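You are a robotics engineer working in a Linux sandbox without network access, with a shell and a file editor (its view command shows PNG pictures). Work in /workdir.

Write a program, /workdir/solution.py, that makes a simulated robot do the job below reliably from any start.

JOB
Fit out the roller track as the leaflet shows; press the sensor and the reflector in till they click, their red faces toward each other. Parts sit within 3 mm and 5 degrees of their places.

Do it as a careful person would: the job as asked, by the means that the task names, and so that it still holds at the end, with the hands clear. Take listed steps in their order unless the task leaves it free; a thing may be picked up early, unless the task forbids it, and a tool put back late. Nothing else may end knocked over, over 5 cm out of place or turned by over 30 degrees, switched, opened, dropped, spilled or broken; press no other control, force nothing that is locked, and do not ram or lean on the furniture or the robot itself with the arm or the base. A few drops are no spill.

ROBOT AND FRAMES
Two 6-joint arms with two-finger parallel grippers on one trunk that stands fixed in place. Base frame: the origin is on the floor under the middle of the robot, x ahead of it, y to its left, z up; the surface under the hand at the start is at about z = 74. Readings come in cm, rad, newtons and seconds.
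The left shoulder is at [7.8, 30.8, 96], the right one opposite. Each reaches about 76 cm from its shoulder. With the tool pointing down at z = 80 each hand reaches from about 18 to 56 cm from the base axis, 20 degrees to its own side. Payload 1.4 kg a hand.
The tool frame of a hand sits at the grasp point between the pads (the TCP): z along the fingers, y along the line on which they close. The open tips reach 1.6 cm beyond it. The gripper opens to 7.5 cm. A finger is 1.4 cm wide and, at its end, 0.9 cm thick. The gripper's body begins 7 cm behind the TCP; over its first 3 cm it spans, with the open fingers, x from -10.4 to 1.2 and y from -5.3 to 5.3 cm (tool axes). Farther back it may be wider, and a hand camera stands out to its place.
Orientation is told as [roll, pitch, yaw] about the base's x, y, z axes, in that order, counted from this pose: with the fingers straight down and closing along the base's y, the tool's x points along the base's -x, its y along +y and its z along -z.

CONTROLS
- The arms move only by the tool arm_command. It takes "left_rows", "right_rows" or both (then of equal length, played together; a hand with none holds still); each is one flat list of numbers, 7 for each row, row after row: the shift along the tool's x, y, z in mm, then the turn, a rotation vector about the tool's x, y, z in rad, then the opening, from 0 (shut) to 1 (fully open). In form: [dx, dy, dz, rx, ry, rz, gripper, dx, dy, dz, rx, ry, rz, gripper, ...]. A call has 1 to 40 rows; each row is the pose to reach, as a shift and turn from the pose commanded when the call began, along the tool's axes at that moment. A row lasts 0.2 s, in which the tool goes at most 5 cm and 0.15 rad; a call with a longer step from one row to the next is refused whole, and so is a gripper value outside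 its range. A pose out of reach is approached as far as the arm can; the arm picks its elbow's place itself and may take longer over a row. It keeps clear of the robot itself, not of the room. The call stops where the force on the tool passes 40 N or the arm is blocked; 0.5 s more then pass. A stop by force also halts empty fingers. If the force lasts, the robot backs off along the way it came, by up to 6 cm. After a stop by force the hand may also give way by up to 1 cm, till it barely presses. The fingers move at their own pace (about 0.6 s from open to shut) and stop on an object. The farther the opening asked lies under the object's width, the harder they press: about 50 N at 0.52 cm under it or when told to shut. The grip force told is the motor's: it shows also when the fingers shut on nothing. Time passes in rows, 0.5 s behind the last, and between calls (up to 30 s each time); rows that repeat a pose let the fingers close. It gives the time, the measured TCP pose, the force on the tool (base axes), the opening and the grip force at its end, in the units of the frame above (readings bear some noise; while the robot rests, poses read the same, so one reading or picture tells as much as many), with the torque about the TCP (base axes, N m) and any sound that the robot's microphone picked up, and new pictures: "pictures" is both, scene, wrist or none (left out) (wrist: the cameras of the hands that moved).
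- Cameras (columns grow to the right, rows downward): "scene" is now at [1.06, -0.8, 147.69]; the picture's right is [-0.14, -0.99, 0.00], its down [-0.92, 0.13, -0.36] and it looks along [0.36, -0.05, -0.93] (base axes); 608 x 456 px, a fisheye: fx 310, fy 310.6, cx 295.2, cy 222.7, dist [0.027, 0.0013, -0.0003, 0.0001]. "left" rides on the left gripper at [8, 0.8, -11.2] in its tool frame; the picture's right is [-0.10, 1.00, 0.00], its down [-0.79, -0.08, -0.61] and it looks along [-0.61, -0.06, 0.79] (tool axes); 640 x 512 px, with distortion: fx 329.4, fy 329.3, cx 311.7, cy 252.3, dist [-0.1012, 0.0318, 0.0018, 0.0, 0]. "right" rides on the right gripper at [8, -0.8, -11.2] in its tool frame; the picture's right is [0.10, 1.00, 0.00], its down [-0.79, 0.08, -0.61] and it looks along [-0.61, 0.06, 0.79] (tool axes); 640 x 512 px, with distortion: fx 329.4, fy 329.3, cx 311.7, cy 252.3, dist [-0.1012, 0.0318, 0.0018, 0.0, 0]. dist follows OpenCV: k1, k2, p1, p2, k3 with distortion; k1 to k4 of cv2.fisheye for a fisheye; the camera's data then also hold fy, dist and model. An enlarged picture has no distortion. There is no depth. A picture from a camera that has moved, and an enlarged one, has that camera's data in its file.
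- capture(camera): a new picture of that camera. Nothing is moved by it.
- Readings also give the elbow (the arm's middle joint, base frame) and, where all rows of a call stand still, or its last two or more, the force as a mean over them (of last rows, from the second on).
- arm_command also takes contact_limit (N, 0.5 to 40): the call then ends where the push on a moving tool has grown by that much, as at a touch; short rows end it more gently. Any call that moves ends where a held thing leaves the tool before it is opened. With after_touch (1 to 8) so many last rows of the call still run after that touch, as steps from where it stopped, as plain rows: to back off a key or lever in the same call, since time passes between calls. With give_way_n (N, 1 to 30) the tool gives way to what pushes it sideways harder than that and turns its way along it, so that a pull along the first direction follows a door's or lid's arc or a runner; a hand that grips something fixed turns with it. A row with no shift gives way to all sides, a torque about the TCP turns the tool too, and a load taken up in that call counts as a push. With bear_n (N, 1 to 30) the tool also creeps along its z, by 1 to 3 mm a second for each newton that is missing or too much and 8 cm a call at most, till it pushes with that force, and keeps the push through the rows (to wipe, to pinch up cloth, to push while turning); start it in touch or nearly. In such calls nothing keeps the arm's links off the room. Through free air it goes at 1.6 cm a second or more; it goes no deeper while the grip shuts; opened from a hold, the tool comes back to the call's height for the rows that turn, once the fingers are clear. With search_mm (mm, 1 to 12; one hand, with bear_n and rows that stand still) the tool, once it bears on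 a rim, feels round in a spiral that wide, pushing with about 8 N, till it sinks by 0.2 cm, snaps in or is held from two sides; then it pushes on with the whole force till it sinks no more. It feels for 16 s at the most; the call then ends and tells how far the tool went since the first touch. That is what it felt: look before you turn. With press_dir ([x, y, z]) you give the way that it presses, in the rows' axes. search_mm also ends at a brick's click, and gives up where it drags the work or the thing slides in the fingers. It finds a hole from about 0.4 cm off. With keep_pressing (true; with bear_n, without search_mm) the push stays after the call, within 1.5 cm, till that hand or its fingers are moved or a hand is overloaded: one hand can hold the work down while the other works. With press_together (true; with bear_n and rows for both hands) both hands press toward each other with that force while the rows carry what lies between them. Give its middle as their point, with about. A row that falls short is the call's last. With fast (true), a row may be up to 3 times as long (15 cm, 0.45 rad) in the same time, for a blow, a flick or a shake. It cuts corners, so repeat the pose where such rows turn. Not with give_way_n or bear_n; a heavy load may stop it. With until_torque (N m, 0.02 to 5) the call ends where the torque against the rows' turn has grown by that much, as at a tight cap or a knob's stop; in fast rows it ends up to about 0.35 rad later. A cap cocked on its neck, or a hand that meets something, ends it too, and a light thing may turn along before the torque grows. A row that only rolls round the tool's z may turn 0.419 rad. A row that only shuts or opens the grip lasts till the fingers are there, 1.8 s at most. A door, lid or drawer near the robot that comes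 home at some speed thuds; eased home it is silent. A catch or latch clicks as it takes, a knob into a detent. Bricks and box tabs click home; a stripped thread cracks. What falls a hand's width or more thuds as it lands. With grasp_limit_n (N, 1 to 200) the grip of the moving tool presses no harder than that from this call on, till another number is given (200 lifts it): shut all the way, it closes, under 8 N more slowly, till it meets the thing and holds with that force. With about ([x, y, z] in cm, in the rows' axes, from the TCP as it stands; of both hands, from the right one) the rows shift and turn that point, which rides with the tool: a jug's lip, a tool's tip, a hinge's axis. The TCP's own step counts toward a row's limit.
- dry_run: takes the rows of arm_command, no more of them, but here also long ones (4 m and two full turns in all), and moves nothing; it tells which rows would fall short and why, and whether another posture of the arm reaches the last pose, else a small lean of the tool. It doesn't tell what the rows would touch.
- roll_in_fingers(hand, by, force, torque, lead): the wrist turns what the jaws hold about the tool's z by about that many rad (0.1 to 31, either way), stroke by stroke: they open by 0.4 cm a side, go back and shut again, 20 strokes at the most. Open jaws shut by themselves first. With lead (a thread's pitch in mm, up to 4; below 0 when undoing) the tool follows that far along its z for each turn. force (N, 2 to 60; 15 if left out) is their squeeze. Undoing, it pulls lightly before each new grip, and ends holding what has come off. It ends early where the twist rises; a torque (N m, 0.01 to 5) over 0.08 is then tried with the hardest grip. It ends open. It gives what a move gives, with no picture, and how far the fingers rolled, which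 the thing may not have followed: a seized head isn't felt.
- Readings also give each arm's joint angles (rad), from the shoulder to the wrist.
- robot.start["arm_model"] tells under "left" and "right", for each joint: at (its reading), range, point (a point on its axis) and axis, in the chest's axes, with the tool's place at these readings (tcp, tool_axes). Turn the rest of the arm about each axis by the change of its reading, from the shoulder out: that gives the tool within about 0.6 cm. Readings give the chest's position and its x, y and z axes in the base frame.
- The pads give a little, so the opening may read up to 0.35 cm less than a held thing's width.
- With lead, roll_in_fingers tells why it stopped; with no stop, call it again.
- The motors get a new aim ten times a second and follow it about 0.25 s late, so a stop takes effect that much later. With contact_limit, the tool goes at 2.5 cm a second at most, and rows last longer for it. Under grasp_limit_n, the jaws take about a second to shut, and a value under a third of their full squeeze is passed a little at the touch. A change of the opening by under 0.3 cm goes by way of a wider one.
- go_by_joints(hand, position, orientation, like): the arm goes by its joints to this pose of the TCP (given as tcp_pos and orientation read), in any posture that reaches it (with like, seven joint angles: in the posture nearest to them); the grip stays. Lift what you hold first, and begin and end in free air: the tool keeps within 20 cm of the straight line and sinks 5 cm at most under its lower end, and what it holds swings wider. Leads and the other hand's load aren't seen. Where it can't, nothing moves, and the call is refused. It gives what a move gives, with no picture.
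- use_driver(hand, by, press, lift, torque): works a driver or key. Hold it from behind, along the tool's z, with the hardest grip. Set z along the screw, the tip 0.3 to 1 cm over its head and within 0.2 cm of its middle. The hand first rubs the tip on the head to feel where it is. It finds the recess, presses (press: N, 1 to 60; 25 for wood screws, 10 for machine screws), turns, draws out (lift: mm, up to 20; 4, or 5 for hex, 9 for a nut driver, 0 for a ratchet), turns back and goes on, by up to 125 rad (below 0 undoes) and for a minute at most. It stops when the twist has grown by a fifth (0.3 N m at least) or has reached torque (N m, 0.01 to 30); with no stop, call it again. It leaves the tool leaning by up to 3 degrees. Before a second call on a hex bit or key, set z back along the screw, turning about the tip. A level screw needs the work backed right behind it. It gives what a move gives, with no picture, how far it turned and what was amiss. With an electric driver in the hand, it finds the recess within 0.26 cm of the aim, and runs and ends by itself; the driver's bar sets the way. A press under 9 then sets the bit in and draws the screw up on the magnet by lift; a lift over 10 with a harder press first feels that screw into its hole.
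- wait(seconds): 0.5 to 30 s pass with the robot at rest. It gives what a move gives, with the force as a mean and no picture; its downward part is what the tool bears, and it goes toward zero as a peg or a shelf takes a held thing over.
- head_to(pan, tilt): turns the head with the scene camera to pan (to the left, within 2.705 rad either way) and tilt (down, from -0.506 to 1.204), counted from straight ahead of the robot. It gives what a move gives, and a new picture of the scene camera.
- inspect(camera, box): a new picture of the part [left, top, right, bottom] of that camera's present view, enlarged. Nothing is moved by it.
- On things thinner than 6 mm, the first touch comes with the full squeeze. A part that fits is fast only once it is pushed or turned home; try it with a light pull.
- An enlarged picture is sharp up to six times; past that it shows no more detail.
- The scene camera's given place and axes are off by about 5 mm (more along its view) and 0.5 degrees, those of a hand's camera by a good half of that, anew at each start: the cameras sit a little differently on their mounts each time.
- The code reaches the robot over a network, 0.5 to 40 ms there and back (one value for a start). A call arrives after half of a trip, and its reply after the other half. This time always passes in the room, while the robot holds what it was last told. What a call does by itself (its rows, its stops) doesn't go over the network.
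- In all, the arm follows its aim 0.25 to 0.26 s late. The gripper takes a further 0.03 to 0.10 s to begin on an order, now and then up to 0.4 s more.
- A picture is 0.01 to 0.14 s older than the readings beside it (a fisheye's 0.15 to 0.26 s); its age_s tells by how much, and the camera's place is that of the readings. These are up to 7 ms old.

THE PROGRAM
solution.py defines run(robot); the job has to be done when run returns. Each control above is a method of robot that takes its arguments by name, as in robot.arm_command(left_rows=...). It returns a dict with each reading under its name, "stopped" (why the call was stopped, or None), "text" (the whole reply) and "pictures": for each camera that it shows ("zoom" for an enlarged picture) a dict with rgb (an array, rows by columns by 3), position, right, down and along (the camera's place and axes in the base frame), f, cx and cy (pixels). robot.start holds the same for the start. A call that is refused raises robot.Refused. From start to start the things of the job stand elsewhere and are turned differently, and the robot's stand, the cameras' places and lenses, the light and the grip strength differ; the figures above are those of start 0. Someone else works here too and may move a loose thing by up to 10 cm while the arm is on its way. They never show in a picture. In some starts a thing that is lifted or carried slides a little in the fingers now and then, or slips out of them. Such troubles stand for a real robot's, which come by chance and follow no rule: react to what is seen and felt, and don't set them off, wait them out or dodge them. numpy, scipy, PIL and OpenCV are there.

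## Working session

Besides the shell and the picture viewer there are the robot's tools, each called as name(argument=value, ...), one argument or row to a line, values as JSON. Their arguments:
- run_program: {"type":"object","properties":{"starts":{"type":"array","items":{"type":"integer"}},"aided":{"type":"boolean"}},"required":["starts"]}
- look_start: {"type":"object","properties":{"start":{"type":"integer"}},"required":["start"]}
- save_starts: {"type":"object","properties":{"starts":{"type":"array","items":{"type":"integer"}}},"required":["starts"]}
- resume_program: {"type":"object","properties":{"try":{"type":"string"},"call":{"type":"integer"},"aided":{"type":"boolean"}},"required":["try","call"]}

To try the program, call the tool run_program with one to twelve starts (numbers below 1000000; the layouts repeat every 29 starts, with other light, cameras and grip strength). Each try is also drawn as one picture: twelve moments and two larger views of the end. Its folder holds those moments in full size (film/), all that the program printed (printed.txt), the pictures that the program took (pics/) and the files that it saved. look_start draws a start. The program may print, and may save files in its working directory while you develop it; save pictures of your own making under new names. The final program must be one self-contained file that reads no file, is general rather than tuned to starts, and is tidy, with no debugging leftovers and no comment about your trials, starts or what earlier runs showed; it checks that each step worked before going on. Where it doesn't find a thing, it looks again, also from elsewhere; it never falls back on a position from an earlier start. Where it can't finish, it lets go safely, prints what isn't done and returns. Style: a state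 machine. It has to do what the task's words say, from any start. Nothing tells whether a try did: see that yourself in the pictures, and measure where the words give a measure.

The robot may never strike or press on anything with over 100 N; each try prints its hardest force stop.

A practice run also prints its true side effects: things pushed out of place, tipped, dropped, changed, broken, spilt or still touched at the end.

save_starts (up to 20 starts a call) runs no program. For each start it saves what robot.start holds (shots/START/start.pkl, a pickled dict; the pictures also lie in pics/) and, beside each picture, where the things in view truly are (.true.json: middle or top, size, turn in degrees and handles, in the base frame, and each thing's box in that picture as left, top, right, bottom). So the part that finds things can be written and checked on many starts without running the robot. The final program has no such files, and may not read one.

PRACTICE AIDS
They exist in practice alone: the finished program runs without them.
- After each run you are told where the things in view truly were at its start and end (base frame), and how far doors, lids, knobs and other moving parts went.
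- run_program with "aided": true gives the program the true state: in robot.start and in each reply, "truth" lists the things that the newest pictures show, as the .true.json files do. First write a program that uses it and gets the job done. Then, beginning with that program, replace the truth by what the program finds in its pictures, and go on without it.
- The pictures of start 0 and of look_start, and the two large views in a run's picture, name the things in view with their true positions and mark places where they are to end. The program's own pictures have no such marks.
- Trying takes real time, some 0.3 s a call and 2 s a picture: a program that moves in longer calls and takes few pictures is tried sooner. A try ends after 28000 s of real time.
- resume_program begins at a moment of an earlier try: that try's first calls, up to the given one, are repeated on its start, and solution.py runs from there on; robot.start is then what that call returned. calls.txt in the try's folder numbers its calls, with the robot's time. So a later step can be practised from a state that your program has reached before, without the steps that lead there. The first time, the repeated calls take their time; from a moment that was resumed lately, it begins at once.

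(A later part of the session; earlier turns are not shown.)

```bash
cd /workdir && cat src/50_bench.py
```

```text
# ------------------------------------------------------------------------ parts and the bench

SURE = 0.29


class Kind:
    """A sort of part. Its frame has the world's axes when it sits in its place.

    entry: how far above its place it is just clear of the track. twins: turns that leave the part
    as it is. holds: ways to grip it, each (tool x, tool z, width, pad points with their costs, depths);
    a pad point lies `depth` beyond the TCP. berths: its poses in the holder strip.
    """

    def __init__(self, name, shape, paint, places, entry, twins, holds, berths=()):
        self.name, self.shape, self.paint, self.entry = name, shape, paint, entry
        self.places, self.berths = [pose(at) for at in places], berths
        self.twins = pose(axes=turn(np.array(twins) * DEG))
        self.rolls, self.clicks = name.endswith("roller"), name in ("sensor", "reflector")
        self.body = shape.solids[0].corners
        self.middle = self.body.mean(0)
        self.radius = np.linalg.norm(shape.corners - self.middle, axis=1).max()
        self.cloud = shape.points[::max(1, len(shape.points) // 300)]
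        self.rests = [np.eye(3)] if self.rolls else self.stable_attitudes()
        self.grips, self.widths, grip_costs = (np.array(column) for column in zip(*self.list_grips(holds)))
        # A pick is a turn of the part's frame and a grip. A roller may be taken from any side.
        spins = np.array([0, -7, 7, -14, 14, -20, 20, -26, 26, -32, 32] if self.rolls else [0])
        self.turns = (self.twins[:, None] @ pose(axes=turn(np.outer(spins * DEG, X)))).reshape(-1, 4, 4)
        self.pick_costs = np.add.outer(np.tile((spins / 8) ** 2, len(twins)), grip_costs)
        picks = np.transpose(np.unravel_index(np.argsort(self.pick_costs, axis=None), self.pick_costs.shape))
        self.batches = np.split(picks, [n for n in (200, 600, 1600, 4000, 9000) if n < len(picks)])

    def stable_attitudes(self):
        """The ways it can lie on a level surface; the first is upright."""
        hull, rests = ConvexHull(self.shape.corners), [np.eye(3)]
        for plane in hull.equations[np.argsort(hull.equations[:, 3] + hull.equations[:, :3] @ self.middle)[::-1]]:
            down, height = plane[:3], -(plane[:3] @ self.middle + plane[3])
            known = max(-(rest @ twin[:3, :3] @ down)[2] for rest in rests for twin in self.twins) > 0.99
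            if not known and height < 2.5 and (hull.equations @ np.r_[self.middle + height * down, 1]).max() < 1e-6:
                rests.append(Rotation.align_vectors([-Z], [down])[0].as_matrix())
        return rests

    def list_grips(self, holds):
        for forward, down, width, pads, depths in holds:
            upright = np.c_[forward, np.cross(down, forward), down]
            for (rank, pad), depth, pitch in itertools.product(pads, depths, span(-60, 60, 7.5) * DEG):
                grip = pose(pad, upright @ turn(Y * pitch)) @ pose(-Z * depth)
                bite = (TIP - depth) * np.cos(pitch) + 0.65 * abs(np.sin(pitch))
                if bite > 0.05 and not self.shape.holds(place(grip, finger_points(width + 0.3) + 0.35 * Z)).any():
                    yield grip, width, rank + 7 * max(0.85 - bite, 0) ** 2 + 0.8 * (depth - depths[0]) + (pitch / 0.52) ** 2
        # As a last resort the corners of the fingertips pinch a roller's axle.
        for pitch in span(7.5, 37.5, 7.5) * DEG if self.rolls else ():
            yield pose((4.38, 0, -0.3), TOOL_DOWN @ turn(Y * pitch)) @ pose((-0.7, 0, -TIP)), 0.6, 14 + (pitch / 0.4) ** 2

    def settled(self, frame):
        """The twin of a pose that has the part's z uppermost."""
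        if self.rolls:
            side = unit(np.cross(Z, frame[:3, 0]))
            return pose(frame[:3, 3], np.c_[frame[:3, 0], side, np.cross(frame[:3, 0], side)])
        return max(frame @ self.twins, key=lambda twin: round(twin[2, 2], 3))

    def offset(self, frame, goal, eye=None):
        """How far the farthest corner of the part is from where it would be at the goal; given an eye, across its sight."""
        misses = place(self.settled(frame) @ self.twins, self.body) - place(goal, self.body)
        if eye is not None:
            misses = np.cross(misses, unit(eye - place(goal, self.body)))
        return np.linalg.norm(misses, axis=-1).max(1).min()

    def sits(self, found, seat, view):
        """Whether a fit shows the part in this seat."""
        return found.merit > SURE and self.offset(found.pose, seat) < 0.55 and self.offset(found.pose, seat, view.eye) < 0.32

    def level(self, frame):
        """The nearest attitude in which the part rests on a level surface."""
        ups = np.array([rest[2] for rest in self.rests]) @ self.twins[:, :3, :3] @ frame[:3, :3].T
        up = max(ups.reshape(-1, 3), key=lambda up: up[2])
        return Rotation.align_vectors([Z], [up])[0].as_matrix() @ frame[:3, :3]

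    def lying(self, attitude, spots):
        """Poses with this attitude and the part's middle over spots on its support."""
        lift = -place(pose(axes=attitude), self.shape.corners)[:, 2].min()
        return pose(spots + Z * lift - attitude @ self.middle * (1, 1, 0), attitude)


TIP = 1.65
FINGER_STEPS = [((0.55, TIP), (-0.65, 0.7), 0.88), ((-1.2, 0.55), (-3.15, 0.85), 1.0),
                ((-2.95, -1.2), (-5.05, 0.85), 1.8), ((-4.7, -2.95), (-7.87, 0.85), 2.2), ((-7.0, -4.7), (-10.4, 0.85), 2.2)]


@functools.lru_cache(maxsize=None)
def finger_points(width):
    """Points on the undersides and edges of the space that the fingers take up, in the tool frame."""
    rows = []
    for (top, bottom), ends, thickness in FINGER_STEPS:
        sides, step = np.array([0, thickness]) + width / 2, 0.45 - 0.2 * min(bottom, 0)
        rows += [lattice(span(*ends, step), span(*sides, step - 0.02), [bottom]), lattice(ends, sides, span(top, bottom, step))]
    points = np.unique(np.vstack(rows).round(3), axis=0)
    return np.vstack([points, points * (1, -1, 1)])


BODY_POINTS = np.vstack([lattice(span(-10.4, 1.2, 1.5), span(-5.3, 5.3, 1.5), [-7.0]),
                         lattice([-10.4, -6.5, -2.6, 1.2], span(-5.3, 5.3, 1.8), [-8.5, -10.0]),
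                         lattice(span(6.2, 9.8, 1.2), span(-2.4, 2.4, 1.6), [-10.3, -12.0, -14.0]),
                         lattice(span(1.0, 5.0, 1.4), [-2.0, 0.0, 2.0], [-11.5])]
                        + [ring((-4.4, 0, z), 3.8, count=12) for z in span(-11, -23, 2)])

HALF_TURNS = [(0, 0, 0), (0, 0, 180), (0, 180, 0), (180, 0, 0)]
ROLLER_WIDTH = 2.2
ROLLER_HOLDS = [(-X, -Z, ROLLER_WIDTH, [(0.8 * abs(x), (x, 0, 0)) for x in span(-3.3, 3.3, 0.83)], (0.8, 0.95, 1.1, 1.25, 1.4, 1.55, 1.75))]
ROLLER_PLACES = [(0, y, 4.47) for y in NOTCHES]
BRAKE = Kind("brake roller", roller_shape("red"), "red", [ROLLER_PLACES[k] for k in (5, 2)], 1.35, HALF_TURNS[:2], ROLLER_HOLDS)
STEEL = Kind("steel roller", roller_shape("steel"), "steel", [ROLLER_PLACES[k] for k in (6, 4, 3, 1, 0)], 1.35, HALF_TURNS[:2], ROLLER_HOLDS)
GUIDE = Kind("side guide", guide_shape(), "yellow", [(x, 1.3, RAIL_TOP + 0.9) for x in (5.2, -5.2)], 1.2, HALF_TURNS,
             [(-Y, -Z, 1.6, [(0, (0, -3.2, 0)), (0.2, (0, -4.2, 0)), (0.8, (0, -5.4, 0)), (2.5, (0, -7, 0))], (1.05, 1.2, 1.35, 1.6))])
STOP = Kind("end stop", stop_shape(), "orange", [(0, STOP_SLOT, 5.75)], 2.75, HALF_TURNS[:2],
            [(-X, -Z, 0.8, [(0.5 * abs(x), (x, 0, 1.6)) for x in (0, -1.5, 1.5, -3, 3)], (0.0, 0.7, 1.3))])
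# The sensor and the reflector are also gripped from their sides, for when they have toppled.
SENSOR_HOLDS = [(way, -Z, 1.95, [(2.5 * abs(x) + 2 * (z - 2) ** 2, x * way + z * Z) for x in (0, -0.55, 0.55) for z in (2.0, 2.4, 2.8)], (0.6, 0.9, 1.2, 1.5))
                for way in (X, -X, Y, -Y)]
SENSOR_HOLDS += [(way, down, 1.95, [(1 + (z - 2) ** 2, z * Z) for z in (2.0, 2.4, 2.8)], (0.9, 1.1, 1.3, 1.5))
                 for way in (Z, -Z) for down in (X, -X, Y, -Y)]
SENSOR = Kind("sensor", sensor_shape(), "blue", [(-SOCKET_X, SOCKET_Y, POST_TOP)], 1.05, HALF_TURNS[:1], SENSOR_HOLDS,
              [pose(SENSOR_HOLDER, turn(Z * yaw * DEG)) for yaw in (0, 90, 180, 270)])
REFLECTOR_HOLDS = [(way, -Z, width, [(2 * abs(x) + 2 * (z - 2.5) ** 2, x * way + z * Z) for x in shifts for z in (2.5, 3.2)], (0.3, 0.7, 1.15, 1.5, 1.8))
                   for way, width, shifts in ((X, 2.96, [0]), (-X, 2.96, [0]), (Y, 1.05, [0, -0.9, 0.9]), (-Y, 1.05, [0, -0.9, 0.9]))]
REFLECTOR_HOLDS += [(way, down, width, [(1 + (z - 2.2) ** 2, z * Z - shift * down) for z in (2.2, 2.9)], (0.9, 1.05, 1.2, 1.35, 1.5, 1.7))
                    for way in (Z, -Z) for down, width, shift in ((X, 2.96, 0.3), (-X, 2.96, 0.3), (Y, 1.05, 0), (-Y, 1.05, 0))]
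REFLECTOR = Kind("reflector", reflector_shape(), "white", [(SOCKET_X, SOCKET_Y, POST_TOP)], 1.0, HALF_TURNS[:1], REFLECTOR_HOLDS,
                 [pose(REFLECTOR_HOLDER, turn(Z * yaw * DEG)) for yaw in (0, 180)])
KINDS = [BRAKE, STEEL, GUIDE, STOP, SENSOR, REFLECTOR]


class Part:
    """A part on the bench. `seat` is its place in the track, once it sits there."""

    def __init__(self, kind, frame, merit):
        self.kind, self.pose, self.merit, self.seat = kind, kind.settled(frame), merit, None
        self.face_known = kind is not REFLECTOR

    @property
    def middle(self):
        return place(self.pose, self.kind.middle[None])[0]

    @property
    def thing(self):
        return self.pose, self.kind.shape.solids

    @property
    def toppled(self):
        return bool(self.kind.clicks and self.pose[2, 2] < 0.8)

    @property
    def in_track(self):
        x, y, _ = place(self.pose, self.kind.cloud).T
        return bool(((np.abs(x) < 5.3) & (np.abs(y) < 15.3)).any())

    def overlaps(self, other):
        cores = [place(inverse(b.pose) @ a.pose, (a.kind.cloud + a.kind.middle) / 2) for a, b in ((self, other), (other, self))]
        return other.kind.shape.holds(cores[0]).mean() + self.kind.shape.holds(cores[1]).mean() > 0.05

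    def covers(self, other, eye):
        """Whether, seen from the eye, this part lies mostly over the other."""
        beyond = place(self.pose, self.kind.cloud + self.kind.middle) + self.pose[:3, 3] - eye
        return other.kind.shape.solids[0].hides(local(other.pose, eye), local(other.pose, beyond)).mean() > 0.5

    def tell_face(self, view):
        """The reflector's front and back have one outline; see which of them is red."""
        both = self.pose @ pose(axes=turn([0 * Z, np.pi * Z]))
        scores = [paint_match(view, self.kind.shape, frame) for frame in both]
        if not self.face_known and abs(scores[0] - scores[1]) > 0.14:
            self.pose, self.face_known = both[np.argmax(scores)], True


class Relief:
    """The height of everything on the bench, on a grid."""

    CELL, ORIGIN, SIZE = 0.1, np.array([-36.0, -76.0]), (860, 1570)

    def __init__(self, things, under=None):
        self.heights = np.zeros(self.SIZE, np.float32) if under is None else under.heights.copy()
        self.grown = {0: self.heights}
        for frame, solids in things:
            for solid in solids:
                cells = (place(frame, solid.corners)[:, :2] - self.ORIGIN) / self.CELL
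                (a, b), (c, d) = np.clip([np.floor(cells.min(0)), np.ceil(cells.max(0)) + 1], 0, self.SIZE).astype(int)
                points = lattice(np.arange(a, c), np.arange(b, d), [0])[:, :2] * self.CELL + self.ORIGIN
                normals = solid.normals @ frame[:3, :3].T
                rise = np.where(np.abs(normals[:, 2]) < 1e-6, 1e-6, normals[:, 2])
                levels = (normals @ frame[:3, 3] - solid.offsets + 0.01 - points @ normals[:, :2].T) / rise
                top, bottom = levels[:, rise > 0].min(1), levels[:, rise < 0].max(1)
                window = self.heights[a:c, b:d]
                np.maximum(window, np.where(top > bottom, top, 0).reshape(window.shape), out=window)

    def widened(self, margin):
        """The greatest height within about `margin` around each cell."""
        if margin not in self.grown:
            cells = round(margin / self.CELL)
            square = round(0.4 * cells)
            heights = cv2.dilate(self.heights, np.ones((2 * square + 1,) * 2, np.uint8))
            self.grown[margin] = cv2.dilate(heights, cv2.getStructuringElement(cv2.MORPH_CROSS, (3, 3)), iterations=cells - square)
        return self.grown[margin]

    def under(self, points, margin=0.0):
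        return sample(self.widened(margin), ((points[..., :2] - self.ORIGIN) / self.CELL)[..., ::-1], cv2.INTER_NEAREST)

    def clearance(self, frames, points, margin):
        """For each frame, the least height of its points over the relief."""
        if not frames.size:
            return np.zeros(0)
        rows = (pose(np.r_[-self.ORIGIN, 0]) @ frames.reshape(-1, 4, 4) / self.CELL).astype(np.float32)
        x, y, z = (rows[:, k].copy() @ np.c_[points, np.ones(len(points))].T.astype(np.float32) for k in range(3))
        return (z * self.CELL - cv2.remap(self.widened(margin), y, x, cv2.INTER_NEAREST)).min(1).reshape(frames.shape[:-2])


@functools.lru_cache(maxsize=1)
def fitted_track(seats):
    """The fixtures together with the bodies of seated parts, given as pairs of kind and position."""
    return Shape(FIXTURES.solids + [Solid(kind.body + at, smooth=kind.rolls) for kind, at in seats], step=0.4)


class Bench:
    """What is known to stand on the bench."""

    def __init__(self, leaflet, base):
        self.parts, self.leaflet, self.shoulders = [], leaflet, (base, SHOULDERS)
        self.fixed = Relief([(np.eye(4), FIXTURES.solids + PALLET + NEXT_BENCH_AND_WALL), (leaflet, LEAFLET_BULK), self.shoulders])

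    def loose(self, kind=None):
        return [part for part in self.parts if part.seat is None and kind in (None, part.kind)]

    def open_places(self, kind):
        return [goal for goal in kind.places if not any(goal is part.seat for part in self.parts)]

    def missing(self, kind):
        return len(kind.places) - sum(part.kind is kind for part in self.parts)

    def things(self, *but):
        return [part.thing for part in self.parts if part not in but]

    def blockers(self, *but):
        return self.things(*but) + [(np.eye(4), TRACK_BULK), (self.leaflet, LEAFLET.solids), self.shoulders]

    def relief(self, *but):
        return Relief(self.things(*but), self.fixed)

    def landmarks(self):
        return fitted_track(tuple((part.kind, tuple(part.seat[:3, 3])) for part in self.parts if part.seat is not None))

    def explain(self, view):
        shapes = [(np.eye(4), shape) for shape in (self.landmarks(), SEAMS, BENCH_TOP)] + [(self.leaflet, LEAFLET)]
        return view.explain(shapes, [place(self.leaflet, LEAFLET.corners), PALLET[0].corners])

    def supports(self, view, kind, fallen):
        """Sets of spots in view on which a part may lie. One that has fallen may also bridge the rails or lie on the rollers."""
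        spots = lattice(span(BENCH_X[0] + 0.5, BENCH_X[1], 0.3), span(BENCH_Y[0] + 0.5, BENCH_Y[1], 0.3), [0])
        spots = spots[view.shows(spots + Z, slack=np.inf)]
        heights = self.relief(*self.loose()).under(spots, 0.4)
        spots[:, 2] = np.where((heights > 0.9) & (np.abs(spots[:, 1]) > 20) & (spots[:, 1] < 50), 0.6, heights)
        on_top = spots[(np.abs(spots[:, 0]) < 6) & (np.abs(spots[:, 1]) < 16)] * (1, 1, 0) + Z * (RAIL_TOP - 0.3)
        return [spots[heights < 1.9]] + [on_top] * bool(fallen and (kind.radius > 4 or self.parts != self.loose()))

    def find(self, view, kind, fallen=False):
        """All that looks like a part of this kind in the view, the likeliest first."""
        circle = 2 * np.pi / (1 + (len(kind.twins) > 1 and not (fallen and kind is STOP)))
        yaws = turn(np.outer(span(0, circle, min(0.26, 0.55 / kind.radius))[:-1], Z))
        painted = np.maximum(view.paint(kind.paint), view.paint("glass") * kind.clicks)
        found = []
        for spots, rest in itertools.product(self.supports(view, kind, fallen), kind.rests if fallen or kind.clicks else kind.rests[:1]):
            heights = place(kind.lying(rest, np.zeros(3)), kind.body)[:, 2]
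            likely = spots[sample(painted, view.project(spots + Z * heights.max())[0]) > 0.65]
            for start in search(view, kind.shape, likely + Z * heights.mean(), yaws @ rest, 8 + 5 * len(kind.places), kind.middle):
                result = fit(view, kind.shape, start, resting_spread(kind, start, 0.4, 5, fallen), (5, 4, 3, 2, 2))
                found.append(Part(kind, result.pose, result.merit))
        found = distinct([part for part in found if not self.printed(part)], 0.07)[:3 + len(kind.places)]
        for part in found:
            result = fit_either(view, kind.shape, self.beliefs(part, view.eye), 800)
            part.pose, part.merit = kind.settled(result.pose), result.merit
            part.tell_face(view)
            self.rest(part, view.eye)
        return distinct(found, 0.1)

    def printed(self, part):
        """Whether the part would lie within the leaflet, and so is only one of its pictures."""
        depth, side, _ = local(self.leaflet, part.middle)
        return depth > -0.3 and abs(side) < 21

    def beliefs(self, part, eye):
        """How a part may lie: level on what is under it, if that is flat, or else askew."""
        kind, sight = part.kind, eye - part.middle
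        attitude = kind.level(part.pose)
        level = pose(part.middle - attitude @ kind.middle, attitude)
        points = place(level, np.vstack([kind.shape.corners, kind.shape.points]))
        soles = points[points[:, 2] < points[:, 2].min() + 0.05]
        beliefs = [(part.pose, resting_spread(kind, part.pose, 0.4, 4, askew=True))]
        for height in np.unique(self.fixed.under(soles).round(1))[::-1]:
            rise = height - soles[0, 2]
            if abs(rise) < 0.75 and np.mean(self.fixed.under(soles + sight / sight[2] * rise) > height - 0.1) > 0.45:
                return [(pose(sight / sight[2] * rise) @ level, spread([0.4, 0.4, 0.06], [0.5, 0.5, 4]))] + beliefs
        return beliefs

    def rest(self, part, eye):
        """If the part seems a little in or over its support, move it along the line of sight."""
        points = place(part.pose, np.vstack([part.kind.shape.corners, part.kind.shape.points]))
        depths = self.fixed.under(points) - points[:, 2]
        depth, sight = depths[depths < 0.35].max(initial=-1), eye - part.middle
        if depth > -0.25:
            part.pose = pose(sight / sight[2] * depth) @ part.pose


def fit_part(view, kind, beliefs, tries=2400, held=False):
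    """Fit a part from close by.

    The reflector's white turns dark in the hand's shadow, and glare bleaches the sensor's top.
    A guide's long edges fit anywhere along it, so its holes are sought.
    """
    view.least_paint = 0.7 * (kind is REFLECTOR or (kind is SENSOR and held))
    found = fit_either(view, kind.shape, beliefs, tries)
    if kind is GUIDE:
        slides = np.outer(span(-10.5, 10.5, 0.1), found.pose[:3, 1])
        top, darkness = 0.9 * np.sign(local(found.pose, view.eye)[2]), 0
        for hole in GUIDE_HOLES:
            core, rim = (place(found.pose, ring(hole + top * Z, radius, count=8)) + slides[:, None] for radius in (0.15, 0.55))
            inside, outside = (sample(view.tones, view.project(points)[0])[..., 0] for points in (core, rim))
            darkness += np.maximum(1 - inside.mean(1) / (outside.min(1) + 1), 0) * view.shows(rim).all(1)
        if darkness.max() > darkness[len(slides) // 2] + 0.15:
            slid = fit_widely(view, kind.shape, pose(slides[darkness.argmax()]) @ found.pose, beliefs[0][1], tries)
            return slid if slid.merit > 0.9 * found.merit else found
    return found


def distinct(parts, least):
    """The parts with some merit, the likeliest first, without those that overlap a likelier one."""
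    kept = []
    for part in sorted(parts, key=lambda part: -part.merit * min(part.kind.radius, 5) ** 0.3):
        if part.merit > least and not any(part.overlaps(other) for other in kept):
            kept.append(part)
    return kept


def resting_spread(kind, frame, shift, degrees, askew=False):
    """The doubt about a part that rests on something, given the doubt about its place and heading."""
    slope, height = (8, 0.5) if askew else (4, 0.3) if kind.rolls else (1.5, 0.15)
    if kind.rolls:
        return spread([shift, shift, height], [1, slope, degrees], kind.settled(frame)[:3, :3])
    return spread([shift, shift, height], [slope, slope, degrees])
```

```bash
cd /workdir && cat src/40_arm.py; cat dev/lg.sh; sed -n 960,1265p runs/046_start44/log.txt | cut -c1-200 | grep -v "^ *call" | head -150
```

```text
# -------------------------------------------------------------------------------------- arms

FULL_OPENING = 7.5
JOINTS = [0, 1, 3, 4, 5, 6]


class Dropped(Exception):
    """The part has left the fingers."""


def subdivided(postures, count):
    return np.vstack([np.linspace(a, b, count, endpoint=False) for a, b in zip(postures, postures[1:])] + [postures[-1]])


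def resampled(postures, efforts, shares):
    """The postures at these shares of the way, given the effort of each step from one to the next."""
    marks = np.r_[0, np.cumsum(efforts + 1e-9)]
    return np.stack([np.interp(shares * marks[-1], marks, column) for column in postures.T], -1)


class Chain:
    """Forward and inverse kinematics of one arm in the base frame, for many postures at once."""

    def __init__(self, start, side):
        model = start["arm_model"][side]
        chest = pose(start["chest position"], Rotation.from_matrix(np.transpose(start["chest axes"])).as_matrix())
        self.zero, self.limits = np.array(model["at"])[JOINTS], np.array(model["range"])[JOINTS].T
        self.points = place(chest, np.array(model["point"])[JOINTS])
        self.axes = unit(np.array(model["axis"])[JOINTS] @ chest[:3, :3].T)
        self.tool = chest @ pose(model["tcp"], Rotation.from_matrix(np.transpose(model["tool_axes"])).as_matrix())

    def links(self, joints):
        """How each link lies, compared with the posture in which the model is given."""
        spins = turn(((joints - self.zero)[..., None] * self.axes).reshape(-1, 3)).reshape(joints.shape + (3, 3))
        steps = pose(self.points - (spins @ self.points[..., None])[..., 0], spins)
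        return list(itertools.accumulate(np.moveaxis(steps, -3, 0), np.matmul))

    def forward(self, joints):
        return self.links(joints)[-1] @ self.tool

    def jacobian(self, joints):
        links = np.array(self.links(joints))
        axes = (links[:, :3, :3] @ self.axes[..., None])[..., 0]
        levers = (links[-1] @ self.tool)[:3, 3] - place(links, self.points[:, None])[:, 0]
        return np.c_[np.cross(axes, levers), axes].T

    def backward(self, goals):
        """Joint angles for the goals, and for each whether it is reached."""
        joints, _ = self.estimate(goals)
        return self.estimate(goals @ inverse(self.forward(joints)) @ goals)

    def estimate(self, goals):
        """The closed solution: the arm lies in an upright plane, whose points are complex numbers here."""
        hub, normal, pitch_axis, roll_axis = self.points[0], self.axes[1], self.axes[4], self.axes[5]
        outward = np.cross(normal, Z)
        wrist = self.points[5] + roll_axis * (roll_axis @ (self.points[4] - self.points[5]))
        motion = goals @ inverse(self.tool)
        reach = place(motion, wrist[None])[..., 0, :] - hub
        swing = angle_about(Z, wrist - hub, reach)
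        back = turn(-np.multiply.outer(swing, Z))
        hand, plane = back @ motion[..., :3, :3], outward + 1j * Z
        tilt = angle_about(normal, np.cross(normal, roll_axis), np.cross(normal, hand @ roll_axis))
        shoulder, elbow, joint = (self.points[1:4] - hub) @ plane
        line = (back @ reach[..., None])[..., 0] @ plane - np.exp(-1j * tilt) * ((wrist - hub) @ plane - joint) - shoulder
        upper, fore = elbow - shoulder, joint - elbow
        cosine = (np.abs(line) ** 2 - abs(upper) ** 2 - abs(fore) ** 2) / (2 * abs(upper * fore))
        bend = np.arccos(np.clip(cosine, -1, 1)) - np.angle(upper / fore)
        lift = np.angle((upper + fore * np.exp(-1j * bend)) / line)
        hand = turn(-np.multiply.outer(tilt, normal)) @ hand
        lean = angle_about(pitch_axis, roll_axis, hand @ roll_axis)
        roll = angle_about(roll_axis, pitch_axis, turn(-np.multiply.outer(lean, pitch_axis)) @ hand @ pitch_axis)
        joints = self.zero + np.stack([swing * np.sign(self.axes[0, 2]), lift, bend, tilt - lift - bend, lean, roll], -1)
        return (joints + np.pi) % (2 * np.pi) - np.pi, np.abs(cosine) < 1


class Arm:
    """One arm with its gripper and camera, working in the world frame.

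    The joints' readings are off by some degrees. These offsets, and the base's place, are
    learnt from pictures of the track. `aim` is the posture commanded, `held` the pose of the
    gripped part in the tool frame.
    """

    ERROR_SPREAD = np.r_[np.array([1.0, 1.2, 1.5, 3.5, 2.0, 2.5]) * DEG, 0.7, 0.7, 0.3, np.full(3, 0.3 * DEG)]
    PLAY = spread(0.12, 0.3)
    PARKED = np.array([-1.6, 0.05, 1.7, 1.35, np.pi / 2, 0.0])

    def __init__(self, robot, side):
        self.robot, self.side, self.chain = robot, side, Chain(robot.start, side)
        self.take_readings(robot.start)
        self.aim, self.opening, self.heard = self.joints, FULL_OPENING, ""
        self.held = None
        self.mount = inverse(self.chain.forward(self.joints)) @ camera_pose(robot.start["pictures"][side])
        self.mount_spread = levered(spread(0.3, 0.25), -self.mount[:3, 3])
        self.base, self.trim, self.tint, self.sightings = np.eye(4), np.eye(4), (1, 1, 1), []
        self.errors, self.error_spread = np.zeros(12), np.diag(self.ERROR_SPREAD**2)

    def reading(self, name):
        return self.reply[f"{self.side}_{name}"]

    def take_readings(self, reply):
        """The joints' readings are rounded coarsely, so the angles are taken from the tool's pose."""
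        self.reply = reply
        tool = pose(self.reading("tcp_pos"), Rotation.from_euler("xyz", self.reading("orientation")).as_matrix() @ TOOL_DOWN)
        self.joints = self.chain.backward(tool)[0]

    @property
    def tool(self):
        return self.tool_at(self.joints)

    @property
    def shoulder(self):
        return place(self.base, self.chain.points)[0]

    def tool_at(self, joints):
        return self.trim @ nudged(self.base, self.errors[6:]) @ self.chain.forward(joints + self.errors[:6])

    def sensitivity(self, joints):
        """How the tool's pose changes with the twelve errors."""
        tool, jacobian = self.chain.forward(joints + self.errors[:6]), self.chain.jacobian(joints + self.errors[:6])
        carried = np.eye(6)
        carried[:3, 3:] = np.cross(np.eye(3), self.base[:3, :3] @ tool[:3, 3]).T
        return np.c_[np.kron(np.eye(2), self.base[:3, :3]) @ jacobian, carried]

    def doubt(self):
        """Covariance of the tool's present pose."""
        change = self.sensitivity(self.joints)
        return change @ self.error_spread @ change.T + self.PLAY

    def learn(self, tool, covariance):
        """Take in where the tool was seen to be at the present readings."""
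        self.trim = np.eye(4)
        self.sightings.append((self.joints, tool, np.linalg.inv(covariance + self.PLAY)))
        for _ in range(3):
            firmness, pull = np.diag(self.ERROR_SPREAD**-2), -self.errors / self.ERROR_SPREAD**2
            for joints, seen, weight in self.sightings:
                change, miss = self.sensitivity(joints), gap(seen, self.tool_at(joints))
                weight = weight / (1 + miss @ weight @ miss / 30)**0.5
                firmness, pull = firmness + change.T @ weight @ change, pull + change.T @ weight @ miss
            self.error_spread = np.linalg.inv(firmness)
            self.errors = self.errors + self.error_spread @ pull

    def anchor(self, tool):
        """Make the present readings stand for this pose."""
        self.trim = tool @ inverse(self.tool) @ self.trim

    def solve(self, tools):
        """Readings that put the tool at these poses, and how far (rad) they keep from any limit."""
        joints, reached = self.chain.backward(inverse(self.trim @ nudged(self.base, self.errors[6:])) @ tools)
        joints = joints - self.errors[:6]
        below, above = joints - self.chain.limits[0], self.chain.limits[1] - joints
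        below[..., 2], above[..., 2] = 0.7 * (below[..., 2] - 0.36), 0.4 * (above[..., 2] - 0.08)
        return joints, np.where(reached, np.minimum(below, above).min(-1), -1.0)

    def play(self, path, **options):
        """Run through a list of postures, one a row. Tells whether the arm got through.

        A nearly straight elbow is moved more slowly, or the hand would stray from its readings.
        """
        path = np.vstack([self.aim, path])
        efforts = np.maximum(1, np.abs(np.diff(4.0 / np.maximum(path[:, 2], 0.3) ** 2)))
        path = resampled(path, efforts, span(0, efforts.sum(), 1)[1:] / efforts.sum())
        for first in range(0, len(path), 40):
            piece = path[first:first + 40]
            steps = inverse(self.chain.forward(self.aim)) @ self.chain.forward(piece)
            rows = np.c_[10 * steps[:, :3, 3], turn_vector(steps[:, :3, :3]), np.full(len(piece), self.opening / FULL_OPENING)]
            self.take_readings(self.robot.arm_command(**{f"{self.side}_rows": rows.ravel().tolist()}, **options))
            LOG.call(self, piece, {})  # DEV
            self.heard += " ".join(re.findall("heard:.*", self.reply["text"]))
            halted = bool(self.reply["stopped"]) or "out of reach" in self.reply["text"]
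            self.aim = self.joints if halted else piece[-1]
            if self.held is not None and self.reading("width") < 0.25:
                self.held = None
                raise Dropped
            if halted:
                return False
        return True

    def path(self, postures, pace=1.0):
        """Rows through the postures, by the joints, easing in and out."""
        fine = subdivided(postures, 24)
        tools = self.chain.forward(fine)
        steps = gap(tools[1:], tools[:-1])
        efforts = np.max([np.linalg.norm(steps[:, :3], axis=1) / 4.2, np.linalg.norm(steps[:, 3:], axis=1) / 0.125,
                          np.abs(np.diff(fine, axis=0)).max(1) / 0.15], axis=0)
        rows = np.arange(int(efforts.sum() / pace) + 3)
        speeds = np.minimum(3, np.minimum(rows, rows[::-1]) + 1)
        return resampled(fine, efforts, np.cumsum(speeds) / speeds.sum())

    def aims(self, steps):
        """Postures that lie by these small steps (world axes) from the one commanded."""
        return self.solve(nudged(self.tool_at(self.aim), steps))[0]

    def shift(self, step, pace=0.6):
        """Move the command along a straight line, by at most `pace` a row."""
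        count = int(max(np.linalg.norm(step[:3]), 12 * np.linalg.norm(step[3:])) / pace) + 1
        return self.play(self.aims(np.outer(np.arange(1, count + 1) / count, step)))

    def glide(self, tool, pace=0.6):
        return self.shift(gap(tool, self.tool), pace)

    def rise(self, height, pace=0.4):
        return self.shift(np.r_[height * Z, 0, 0, 0], pace)

    def lag(self):
        """The step from where the tool is to where it is told to be."""
        return gap(self.tool_at(self.aim), self.tool)

    def lower(self, tool, stride=0.25, way=Z):
        """Go down to a pose by short steps, each of which also mends the sideways error.

        The joints stick and slip, so this is more exact than corrections at rest.
        Tells whether the tool got there or is held up.
        """
        for _ in range(30):
            miss = gap(tool, self.tool)
            ahead = -miss[:3] @ way
            if ahead < 0.12:
                return True
            step = 0.6 * miss
            step[:3] += way * (0.6 * ahead - min(ahead, stride))
            if self.lag()[:3] @ way < -0.75 or not self.shift(step, stride / 5):
                break
        return False

    def wiggle(self, radius, turns=5):
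        """Circle round in a widening spiral and back to the middle."""
        share = np.arange(1, 7 * turns + 5) / (7 * turns)
        angles, radii = 2 * np.pi * turns * share, radius * np.interp(share, [0, 1, share[-1]], [0.2, 1, 0])
        return self.play(self.aims(np.c_[radii * np.cos(angles), radii * np.sin(angles), np.zeros((len(share), 4))]))

    def swivel(self, point, angle):
        """Turn to and fro about an upright axis through a point, by up to this angle."""
        share = np.arange(1, 41) / 40
        turns = np.outer(angle * np.sin(6 * np.pi * share) * np.interp(share, [0, 0.4, 0.6, 1], [0.3, 1, 1, 0.1]), Z)
        return self.play(self.aims(np.c_[np.cross(turns, self.tool[:3, 3] - point), turns]))

    def set_opening(self, width, rows=4, **options):
        self.opening = float(np.clip(width, 0, FULL_OPENING))
        self.play([self.aim] * rows, **options)

    def look(self):
        picture = self.robot.capture(camera=self.side)["pictures"][self.side]
        return View(picture, self.tool @ self.mount, self.tint)

    def hand(self):
        """The gripper, as something that blocks the sight."""
        return self.tool, finger_solids(self.reading("width")) + [PALM]

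    def find_mount(self, view):
        """Refine the camera's place on the gripper from the outline of the open fingers."""
        fingers = Shape(finger_solids(self.reading("width"), 3), step=0.15)
        view.camera = self.mount
        view.nearness = view.void.copy()
        view.nearness[int(view.centre[1] + 0.2 * view.f):] = 9
        found = fit_widely(view, fingers, np.eye(4), self.mount_spread)
        if found.edges > 0.3:
            self.mount = inverse(found.pose) @ self.mount
            self.mount_spread = found.covariance + spread(0.03, 0.05)
        LOG.fit("mount", view, fingers, found)  # DEV
        view.camera = self.tool @ self.mount


#!/bin/bash
# lg.sh RUNDIRPREFIX : short summary of logs
for d in $(ls -d /workdir/runs/$1 2>/dev/null || ls -d /workdir/runs/$1*); do echo "### $(basename $d) $(grep '^==' $d/log.txt | tail -1)"; awk '
/MOVE/{m=$0; sub(/^ +MOVE /,"",m); shown=0; k=0; split(m,a," cost "); split(a[2],b," "); if (b[1]>8 || m~/ASIDE/) {print m; shown=1}}
/SETBACK|PRECAUTION|GIVE UP|left the tool|stopped|thud|Error|Traceback|File "/{ if(!shown){print m; shown=1} s=$0; sub(/<lib.*/,"",s); print "     L" NR ":" substr(s,1,170)}
' $d/log.txt; done
  c642 r n6  at[1.21 -38.43 4.66] lag[-0.00 0.14 -0.70] w2.88 F[-4 -0 8] 
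  c643 r n6  at[1.22 -38.52 4.64] lag[-0.02 0.16 -0.98] w2.88 F[-7 1 12] 
  f206 locate e0.62 p1.00 s0.16 at[0.05 -0.06 -0.01][-0.0 0.2 -0.2] sd[0.047 0.006 0.062]
  f207 held reflector e0.57 p0.70 s0.71 at[1.46 -38.46 1.91][0.9 -0.2 179.9] sd[0.073 0.018 0.019]
  # seen [-0.12 -0.09 -0.12][-0.1 -0.6 0.1]
== release call 644 t 1254 real 1384
  c645 r n3  at[1.27 -38.54 4.68] lag[0.03 0.11 -0.25] w2.88 F[-4 0 6] 
  c646 r n4  at[1.26 -38.51 4.73] lag[0.04 0.08 -0.29] w5.59 F[-0 0 1] 
  c647 r n13  at[1.20 -38.54 9.28] lag[0.09 0.11 0.66] w5.59 F[-2 1 -2] 
== check call 647 t 1261 real 1386
  f208 locate e0.67 p1.00 s0.12 at[0.06 -0.10 0.05][0.0 -0.3 0.0] sd[0.050 0.010 0.047]
  f209 part reflector e0.54 p0.84 s1.00 at[1.47 -38.44 1.92][0.2 -0.4 -180.0] sd[0.043 0.017 0.031]
  # placed [-0.13 -0.11 -0.13][0.2 0.1 -0.0]
== choose call 648 t 1261 real 1388
  MOVE reflector right from [1.5 -38.4 3.8] to [7.4 -10.7 6.2] cost 4.6 tilt 52/52 spin 0 pad [0.0 1.3] depth 2.50 gap 1.30/1.30
== approach call 648 t 1261 real 1388
  c649 r n3  at[1.12 -38.46 10.70] lag[0.17 0.05 0.72] w3.71 F[-3 0 -2] 
  c650 r n18  at[1.47 -37.98 12.26] lag[-0.01 0.27 0.11] w3.71 F[-1 -1 -2] 
  f210 locate e0.62 p1.00 s0.07 at[-0.31 -0.02 0.21][0.2 0.3 0.2] sd[0.137 0.048 0.178]
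  f211 part reflector e0.55 p0.70 s0.78 at[1.44 -38.89 1.66][0.2 0.3 179.7] sd[0.019 0.121 0.055]
== grasp call 651 t 1267 real 1391
  c652 r n6  at[1.58 -38.00 8.21] lag[-0.13 0.10 0.01] w3.71 F[1 -0 0] 
  f212 locate e0.67 p1.00 s0.20 at[0.01 -0.05 -0.28][-0.3 -0.1 -0.0] sd[0.077 0.021 0.096]
  f213 part reflector e0.45 p0.70 s1.00 at[1.47 -38.95 1.70][0.3 0.0 -179.7] sd[0.022 0.122 0.034]
  c654 r n6  at[1.60 -38.15 7.70] lag[-0.22 0.12 -0.00] w3.71 F[7 3 -1] 
  c655 r n6  at[1.42 -38.00 7.14] lag[-0.13 -0.08 -0.04] w3.71 F[-6 -2 1] 
  c656 r n6  at[1.40 -38.19 6.46] lag[-0.08 -0.04 0.04] w3.71 F[0 0 1] 
  c657 r n6  at[1.58 -38.24 6.20] lag[-0.24 -0.02 0.00] w3.71 F[1 1 1] 
  c658 r n6  at[1.47 -38.26 5.99] lag[-0.19 -0.00 -0.09] w3.71 F[0 0 1] 
  c659 r n6  at[1.36 -38.33 5.46] lag[-0.10 0.08 0.14] w3.71 F[1 1 1] 
  c660 r n6  at[1.31 -38.27 5.24] lag[0.01 0.08 0.06] w3.71 F[-4 -2 1] 
  # at grip [0.14 0.03 -0.09][0.0 -0.1 -0.2]
  c661 r n4  at[1.42 -38.28 5.23] lag[-0.10 0.09 0.07] w0.99 F[0 0 0] 
== carry call 661 t 1284 real 1398
  c662 r n7  at[1.20 -38.25 7.07] lag[0.12 0.05 0.73] w0.99 F[-5 -2 -1] 
  c663 r n4  at[1.13 -38.34 9.90] lag[0.09 0.10 0.89] w0.99 F[-0 0 -1] 
  c664 r n40  at[-3.82 -19.98 13.49] lag[0.04 0.32 0.26] w0.99 F[-5 -1 -0] 
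  c665 r n25  at[7.62 -11.68 17.09] lag[-0.22 0.30 0.13] w0.99 F[-13 -2 -2] 
  c666 r n11  at[7.50 -11.57 12.50] lag[-0.10 0.20 0.23] w0.99 F[3 1 2] 
== align call 666 t 1304 real 1408
  f214 locate e0.78 p1.00 s0.18 at[-0.02 0.05 0.06][-0.1 0.2 0.1] sd[0.010 0.065 0.030]
  f215 held reflector e0.62 p0.72 s0.67 at[7.46 -10.93 8.96][0.7 -0.1 0.4] sd[0.011 0.160 0.041]
  # align [-0.06 0.27 -0.85][-0.7 0.1 -0.4]
  c668 r n2  at[7.43 -11.50 12.57] lag[-0.12 0.31 0.37] w0.99 F[8 0 -1] 
  c669 r n6  at[7.52 -11.43 12.30] lag[-0.22 0.31 0.18] w0.99 F[2 -1 -0] 
  c670 r n6  at[7.36 -11.32 11.77] lag[-0.12 0.23 0.27] w0.99 F[-0 0 1] 
  c671 r n3  at[7.49 -11.43 11.64] lag[-0.22 0.30 0.21] w0.99 F[14 2 -0] 
  f216 locate e0.75 p1.00 s0.17 at[0.10 -0.06 0.09][0.1 -0.1 -0.1] sd[0.011 0.052 0.033]
  f217 held reflector e0.60 p0.70 s0.68 at[7.44 -10.69 8.08][-0.5 0.2 -1.0] sd[0.012 0.150 0.044]
  # align [-0.04 -0.04 -0.78][0.5 -0.2 1.0]
  c673 r n6  at[7.29 -11.29 11.36] lag[-0.11 0.21 0.21] w0.99 F[0 -0 1] 
  c674 r n6  at[7.38 -11.32 11.33] lag[-0.15 0.18 0.05] w0.99 F[-3 0 0] 
  c675 r n6  at[7.44 -11.40 10.94] lag[-0.20 0.23 0.24] w0.99 F[-4 -0 0] 
  c676 r n5  at[7.30 -11.36 10.58] lag[-0.11 0.20 0.44] w0.99 F[-9 -1 1] 
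  # at entry [0.07 -0.02 0.20][0.2 -0.2 -0.0]
== insert call 676 t 1318 real 1418
  c677 r n6  at[7.35 -11.35 10.46] lag[-0.11 0.17 0.26] w0.99 F[3 1 0] 
  c678 r n6  at[7.35 -11.31 10.36] lag[-0.10 0.11 0.06] w0.99 F[4 1 2] 
  c679 r n6  at[7.37 -11.33 10.33] lag[-0.10 0.09 -0.21] w0.99 F[-2 0 2] 
  c680 r n6  at[7.38 -11.32 10.32] lag[-0.11 0.04 -0.50] w0.99 F[-1 -1 2] 
  c681 r n6  at[7.43 -11.31 10.30] lag[-0.16 -0.01 -0.78] w0.99 F[-4 -1 3] 
  # inserted [-0.05 -0.07 -0.62][-0.5 -0.0 -0.1]
  c682 r n2  at[7.43 -11.30 10.31] lag[-0.16 -0.02 -0.31] w0.99 F[-9 -2 0] 
  c683 r n39  at[7.63 -11.28 10.31] lag[-0.36 -0.04 -0.31] w0.99 F[-2 -0 1] 
  c684 r n6  at[7.59 -11.27 10.30] lag[-0.47 -0.11 -0.60] w0.99 F[4 0 2] 
  c685 r n6  at[7.55 -11.27 10.31] lag[-0.56 -0.18 -0.91] w0.99 F[0 -1 2] 
  # inserted [-0.17 -0.12 -0.63][-0.7 0.8 -0.2]
  c686 r n3  at[7.43 -11.34 10.33] lag[-0.44 -0.11 -0.32] w0.99 F[-7 -1 1] 
  c687 r n40  at[7.42 -11.49 10.29] lag[-0.43 0.04 -0.28] w0.99 F[-9 -1 -0] 
  c688 r n6  at[7.39 -11.43 10.30] lag[-0.43 0.05 -0.59] w0.99 F[-1 0 1] 
  c689 r n6  at[7.39 -11.39 10.33] lag[-0.44 0.03 -0.92] w0.99 F[11 -1 2] 
  # inserted [-0.02 0.01 -0.65][-0.1 0.2 -0.0]
  f218 locate e0.73 p1.00 s0.18 at[-0.11 0.05 -0.09][-0.1 0.1 0.1] sd[0.010 0.043 0.030]
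  f219 held reflector e0.62 p0.70 s0.71 at[7.53 -11.27 7.15][-1.3 -1.4 -0.7] sd[0.013 0.105 0.064]
  # seen [-0.13 0.57 -0.95][1.3 1.4 0.7]
== back_out call 690 t 1353 real 1436
  c691 r n7  at[7.42 -11.60 12.29] lag[-0.08 0.14 -0.02] w0.99 F[-12 -1 -2] 
  # SETBACK the reflector did not go in
== align call 691 t 1355 real 1438
  f220 locate e0.77 p1.00 s0.18 at[0.06 -0.04 -0.03][-0.1 -0.1 -0.2] sd[0.010 0.061 0.033]
  f221 held reflector e0.66 p0.70 s0.96 at[7.39 -11.59 8.99][-3.6 1.0 1.5] sd[0.015 0.113 0.082]
  # align [-0.05 0.68 -0.90][3.6 -1.0 -1.5]
  c693 r n4  at[7.42 -11.07 11.85] lag[-0.15 0.35 0.67] w0.99 F[1 -0 0] 
  c694 r n6  at[7.37 -10.92 11.47] lag[-0.13 0.32 0.61] w0.99 F[12 1 -0] 
  f222 locate e0.76 p1.00 s0.15 at[-0.05 0.13 0.08][0.1 -0.0 0.1] sd[0.013 0.054 0.040]
  f223 held reflector e0.68 p0.70 s0.96 at[7.45 -11.01 8.06][-1.9 -0.1 -0.1] sd[0.013 0.081 0.048]
  # align [-0.04 0.20 -0.77][1.9 0.1 0.1]
  c696 r n7  at[7.33 -10.90 11.31] lag[-0.08 0.29 0.50] w0.99 F[-9 -2 -0] 
  c697 r n6  at[7.38 -10.74 11.31] lag[-0.11 0.15 0.30] w0.99 F[-7 -2 0] 
  c698 r n6  at[7.48 -10.89 11.33] lag[-0.23 0.23 0.08] w0.99 F[-0 -0 1] 
  c699 r n6  at[7.28 -10.82 10.85] lag[-0.09 0.19 0.37] w0.99 F[0 -0 1] 
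  c700 r n6  at[7.31 -10.84 10.81] lag[-0.07 0.19 0.21] w0.99 F[-4 0 -0] 
  c701 r n5  at[7.31 -10.78 10.73] lag[-0.04 0.12 0.11] w0.99 F[-4 -0 -0] 
  # at entry [0.06 -0.07 -0.09][-0.2 -0.1 -0.0]
== insert call 701 t 1370 real 1447
  c702 r n6  at[7.41 -10.82 10.54] lag[-0.11 0.12 0.01] w0.99 F[-3 0 0] 
  c703 r n6  at[7.37 -10.84 10.33] lag[-0.11 0.12 -0.08] w0.99 F[1 0 2] 
  c704 r n6  at[7.37 -10.77 10.32] lag[-0.11 0.04 -0.38] w0.99 F[8 1 3] 
  c705 r n6  at[7.34 -10.69 10.29] lag[-0.09 -0.09 -0.65] w0.99 F[-0 -0 1] 
  c706 r n6  at[7.44 -10.79 10.29] lag[-0.18 -0.08 -0.95] w0.99 F[1 -1 2] 
  # inserted [-0.08 -0.06 -0.75][-0.6 0.2 -0.1]
  c707 r n3  at[7.42 -10.90 10.33] lag[-0.15 0.03 -0.34] w0.99 F[-5 0 1] 
  c708 r n39  at[7.43 -10.83 10.30] lag[-0.16 -0.04 -0.31] w0.99 F[1 0 1] 
  c709 r n6  at[7.42 -10.83 10.26] lag[-0.19 -0.05 -0.57] w0.99 F[4 -0 5] 
  c710 r n6  at[7.36 -10.73 10.23] lag[-0.17 -0.17 -0.84] w0.99 F[-11 0 3] 
  # inserted [-0.00 -0.12 -0.69][-0.6 0.2 -0.2]
  c711 r n2  at[7.37 -10.81 10.27] lag[-0.18 -0.09 -0.34] w0.99 F[-5 -0 1] 
  c712 r n39  at[7.41 -10.91 10.29] lag[-0.22 0.02 -0.36] w0.99 F[-4 -0 0] 
  c713 r n6  at[7.41 -10.88 10.30] lag[-0.25 0.02 -0.67] w0.99 F[5 -0 3] 
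  c714 r n6  at[7.40 -10.87 10.29] lag[-0.26 0.03 -0.96] w0.99 F[4 -1 1] 
  # inserted [-0.03 0.02 -0.75][-0.0 0.3 -0.1]
  f224 locate e0.71 p1.00 s0.15 at[-0.03 -0.06 -0.09][-0.1 -0.0 0.1] sd[0.013 0.044 0.036]
  f225 held reflector e0.63 p0.70 s0.82 at[7.45 -10.86 6.90][-5.8 0.3 -0.3] sd[0.027 0.098 0.042]
  # seen [-0.05 0.16 -0.70][5.8 -0.3 0.3]
== back_out call 715 t 1404 real 1465
  c716 r n8  at[7.43 -11.04 11.87] lag[-0.09 0.21 0.58] w0.99 F[-13 -1 -1] 
  # SETBACK the reflector did not go in
== align call 716 t 1407 real 1467
  f226 locate e0.78 p1.00 s0.15 at[0.08 0.01 -0.06][0.1 -0.1 -0.1] sd[0.014 0.060 0.034]
  f227 held reflector e0.61 p0.70 s0.95 at[7.38 -11.05 8.48][-6.4 1.1 -0.3] sd[0.012 0.104 0.029]
  # align [-0.05 -0.19 -0.40][6.4 -1.1 0.3]
  c718 r n5  at[7.31 -11.15 12.48] lag[-0.06 0.16 0.77] w0.99 F[-6 0 -1] 
  c719 r n6  at[7.28 -11.16 12.37] lag[-0.02 0.14 0.42] w0.99 F[-0 1 1] 
  c720 r n6  at[7.43 -11.22 12.28] lag[-0.14 0.17 0.06] w0.99 F[-1 0 0] 
  c721 r n6  at[7.33 -11.22 11.75] lag[-0.09 0.19 0.15] w0.99 F[1 -1 0] 
  c722 r n3  at[7.27 -11.25 11.55] lag[-0.03 0.23 0.13] w0.99 F[-13 1 0] 
  f228 locate e0.60 p1.00 s0.15 at[0.04 -0.03 0.02][0.1 0.1 -0.0] sd[0.018 0.054 0.039]
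  f229 held reflector e0.67 p0.70 s0.94 at[7.29 -10.71 8.14][0.5 -0.2 0.1] sd[0.012 0.097 0.030]
  # align [0.11 -0.11 -0.84][-0.5 0.2 -0.1]
  c724 r n6  at[7.37 -11.23 11.42] lag[-0.11 0.19 0.07] w0.99 F[-4 -0 0] 
  c725 r n6  at[7.38 -11.18 11.24] lag[-0.14 0.09 0.04] w0.99 F[-3 0 1] 
  c726 r n6  at[7.40 -11.22 11.21] lag[-0.18 0.06 -0.12] w0.99 F[-1 0 -0] 
  c727 r n6  at[7.24 -11.24 10.85] lag[-0.06 0.03 0.03] w0.99 F[10 -0 -1] 
  c728 r n4  at[7.26 -11.30 10.66] lag[-0.02 0.05 0.10] w0.99 F[-5 -0 0] 
  # at entry [0.08 -0.00 0.06][0.0 -0.1 -0.0]
== insert call 728 t 1425 real 1477
  c729 r n6  at[7.27 -11.30 10.48] lag[0.01 0.05 -0.03] w0.99 F[-3 1 -0] 
  c730 r n6  at[7.37 -11.29 10.33] lag[-0.04 0.04 -0.17] w0.99 F[4 -0 1] 
  c731 r n6  at[7.31 -11.16 10.34] lag[-0.00 -0.10 -0.48] w0.99 F[11 0 2] 
  c732 r n6  at[7.36 -11.31 10.27] lag[-0.04 -0.03 -0.71] w0.99 F[-1 0 2] 
  c733 r n6  at[7.35 -11.19 10.28] lag[-0.04 -0.15 -1.03] w0.99 F[2 0 2] 
  # inserted [-0.01 -0.11 -0.66][-0.4 -0.1 -0.2]
  c734 r n3  at[7.35 -11.23 10.30] lag[-0.04 -0.11 -0.32] w0.99 F[-2 1 1] 
  c735 r n39  at[7.34 -11.28 10.29] lag[-0.03 -0.06 -0.31] w0.99 F[0 0 2] 
  c736 r n6  at[7.36 -11.32 10.28] lag[-0.05 -0.03 -0.60] w0.99 F[2 -1 2] 
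  c737 r n6  at[7.29 -11.22 10.25] lag[0.00 -0.12 -0.87] w0.99 F[0 -1 2] 
  # inserted [0.05 -0.08 -0.63][-0.3 0.3 0.1]
  c738 r n2  at[7.30 -11.25 10.30] lag[-0.01 -0.09 -0.35] w0.99 F[1 1 2] 
  c739 r n39  at[7.27 -11.26 10.25] lag[0.02 -0.08 -0.30] w0.99 F[-8 1 1] 
  c740 r n6  at[7.32 -11.36 10.25] lag[0.01 -0.00 -0.60] w0.99 F[-6 -1 2] 
```

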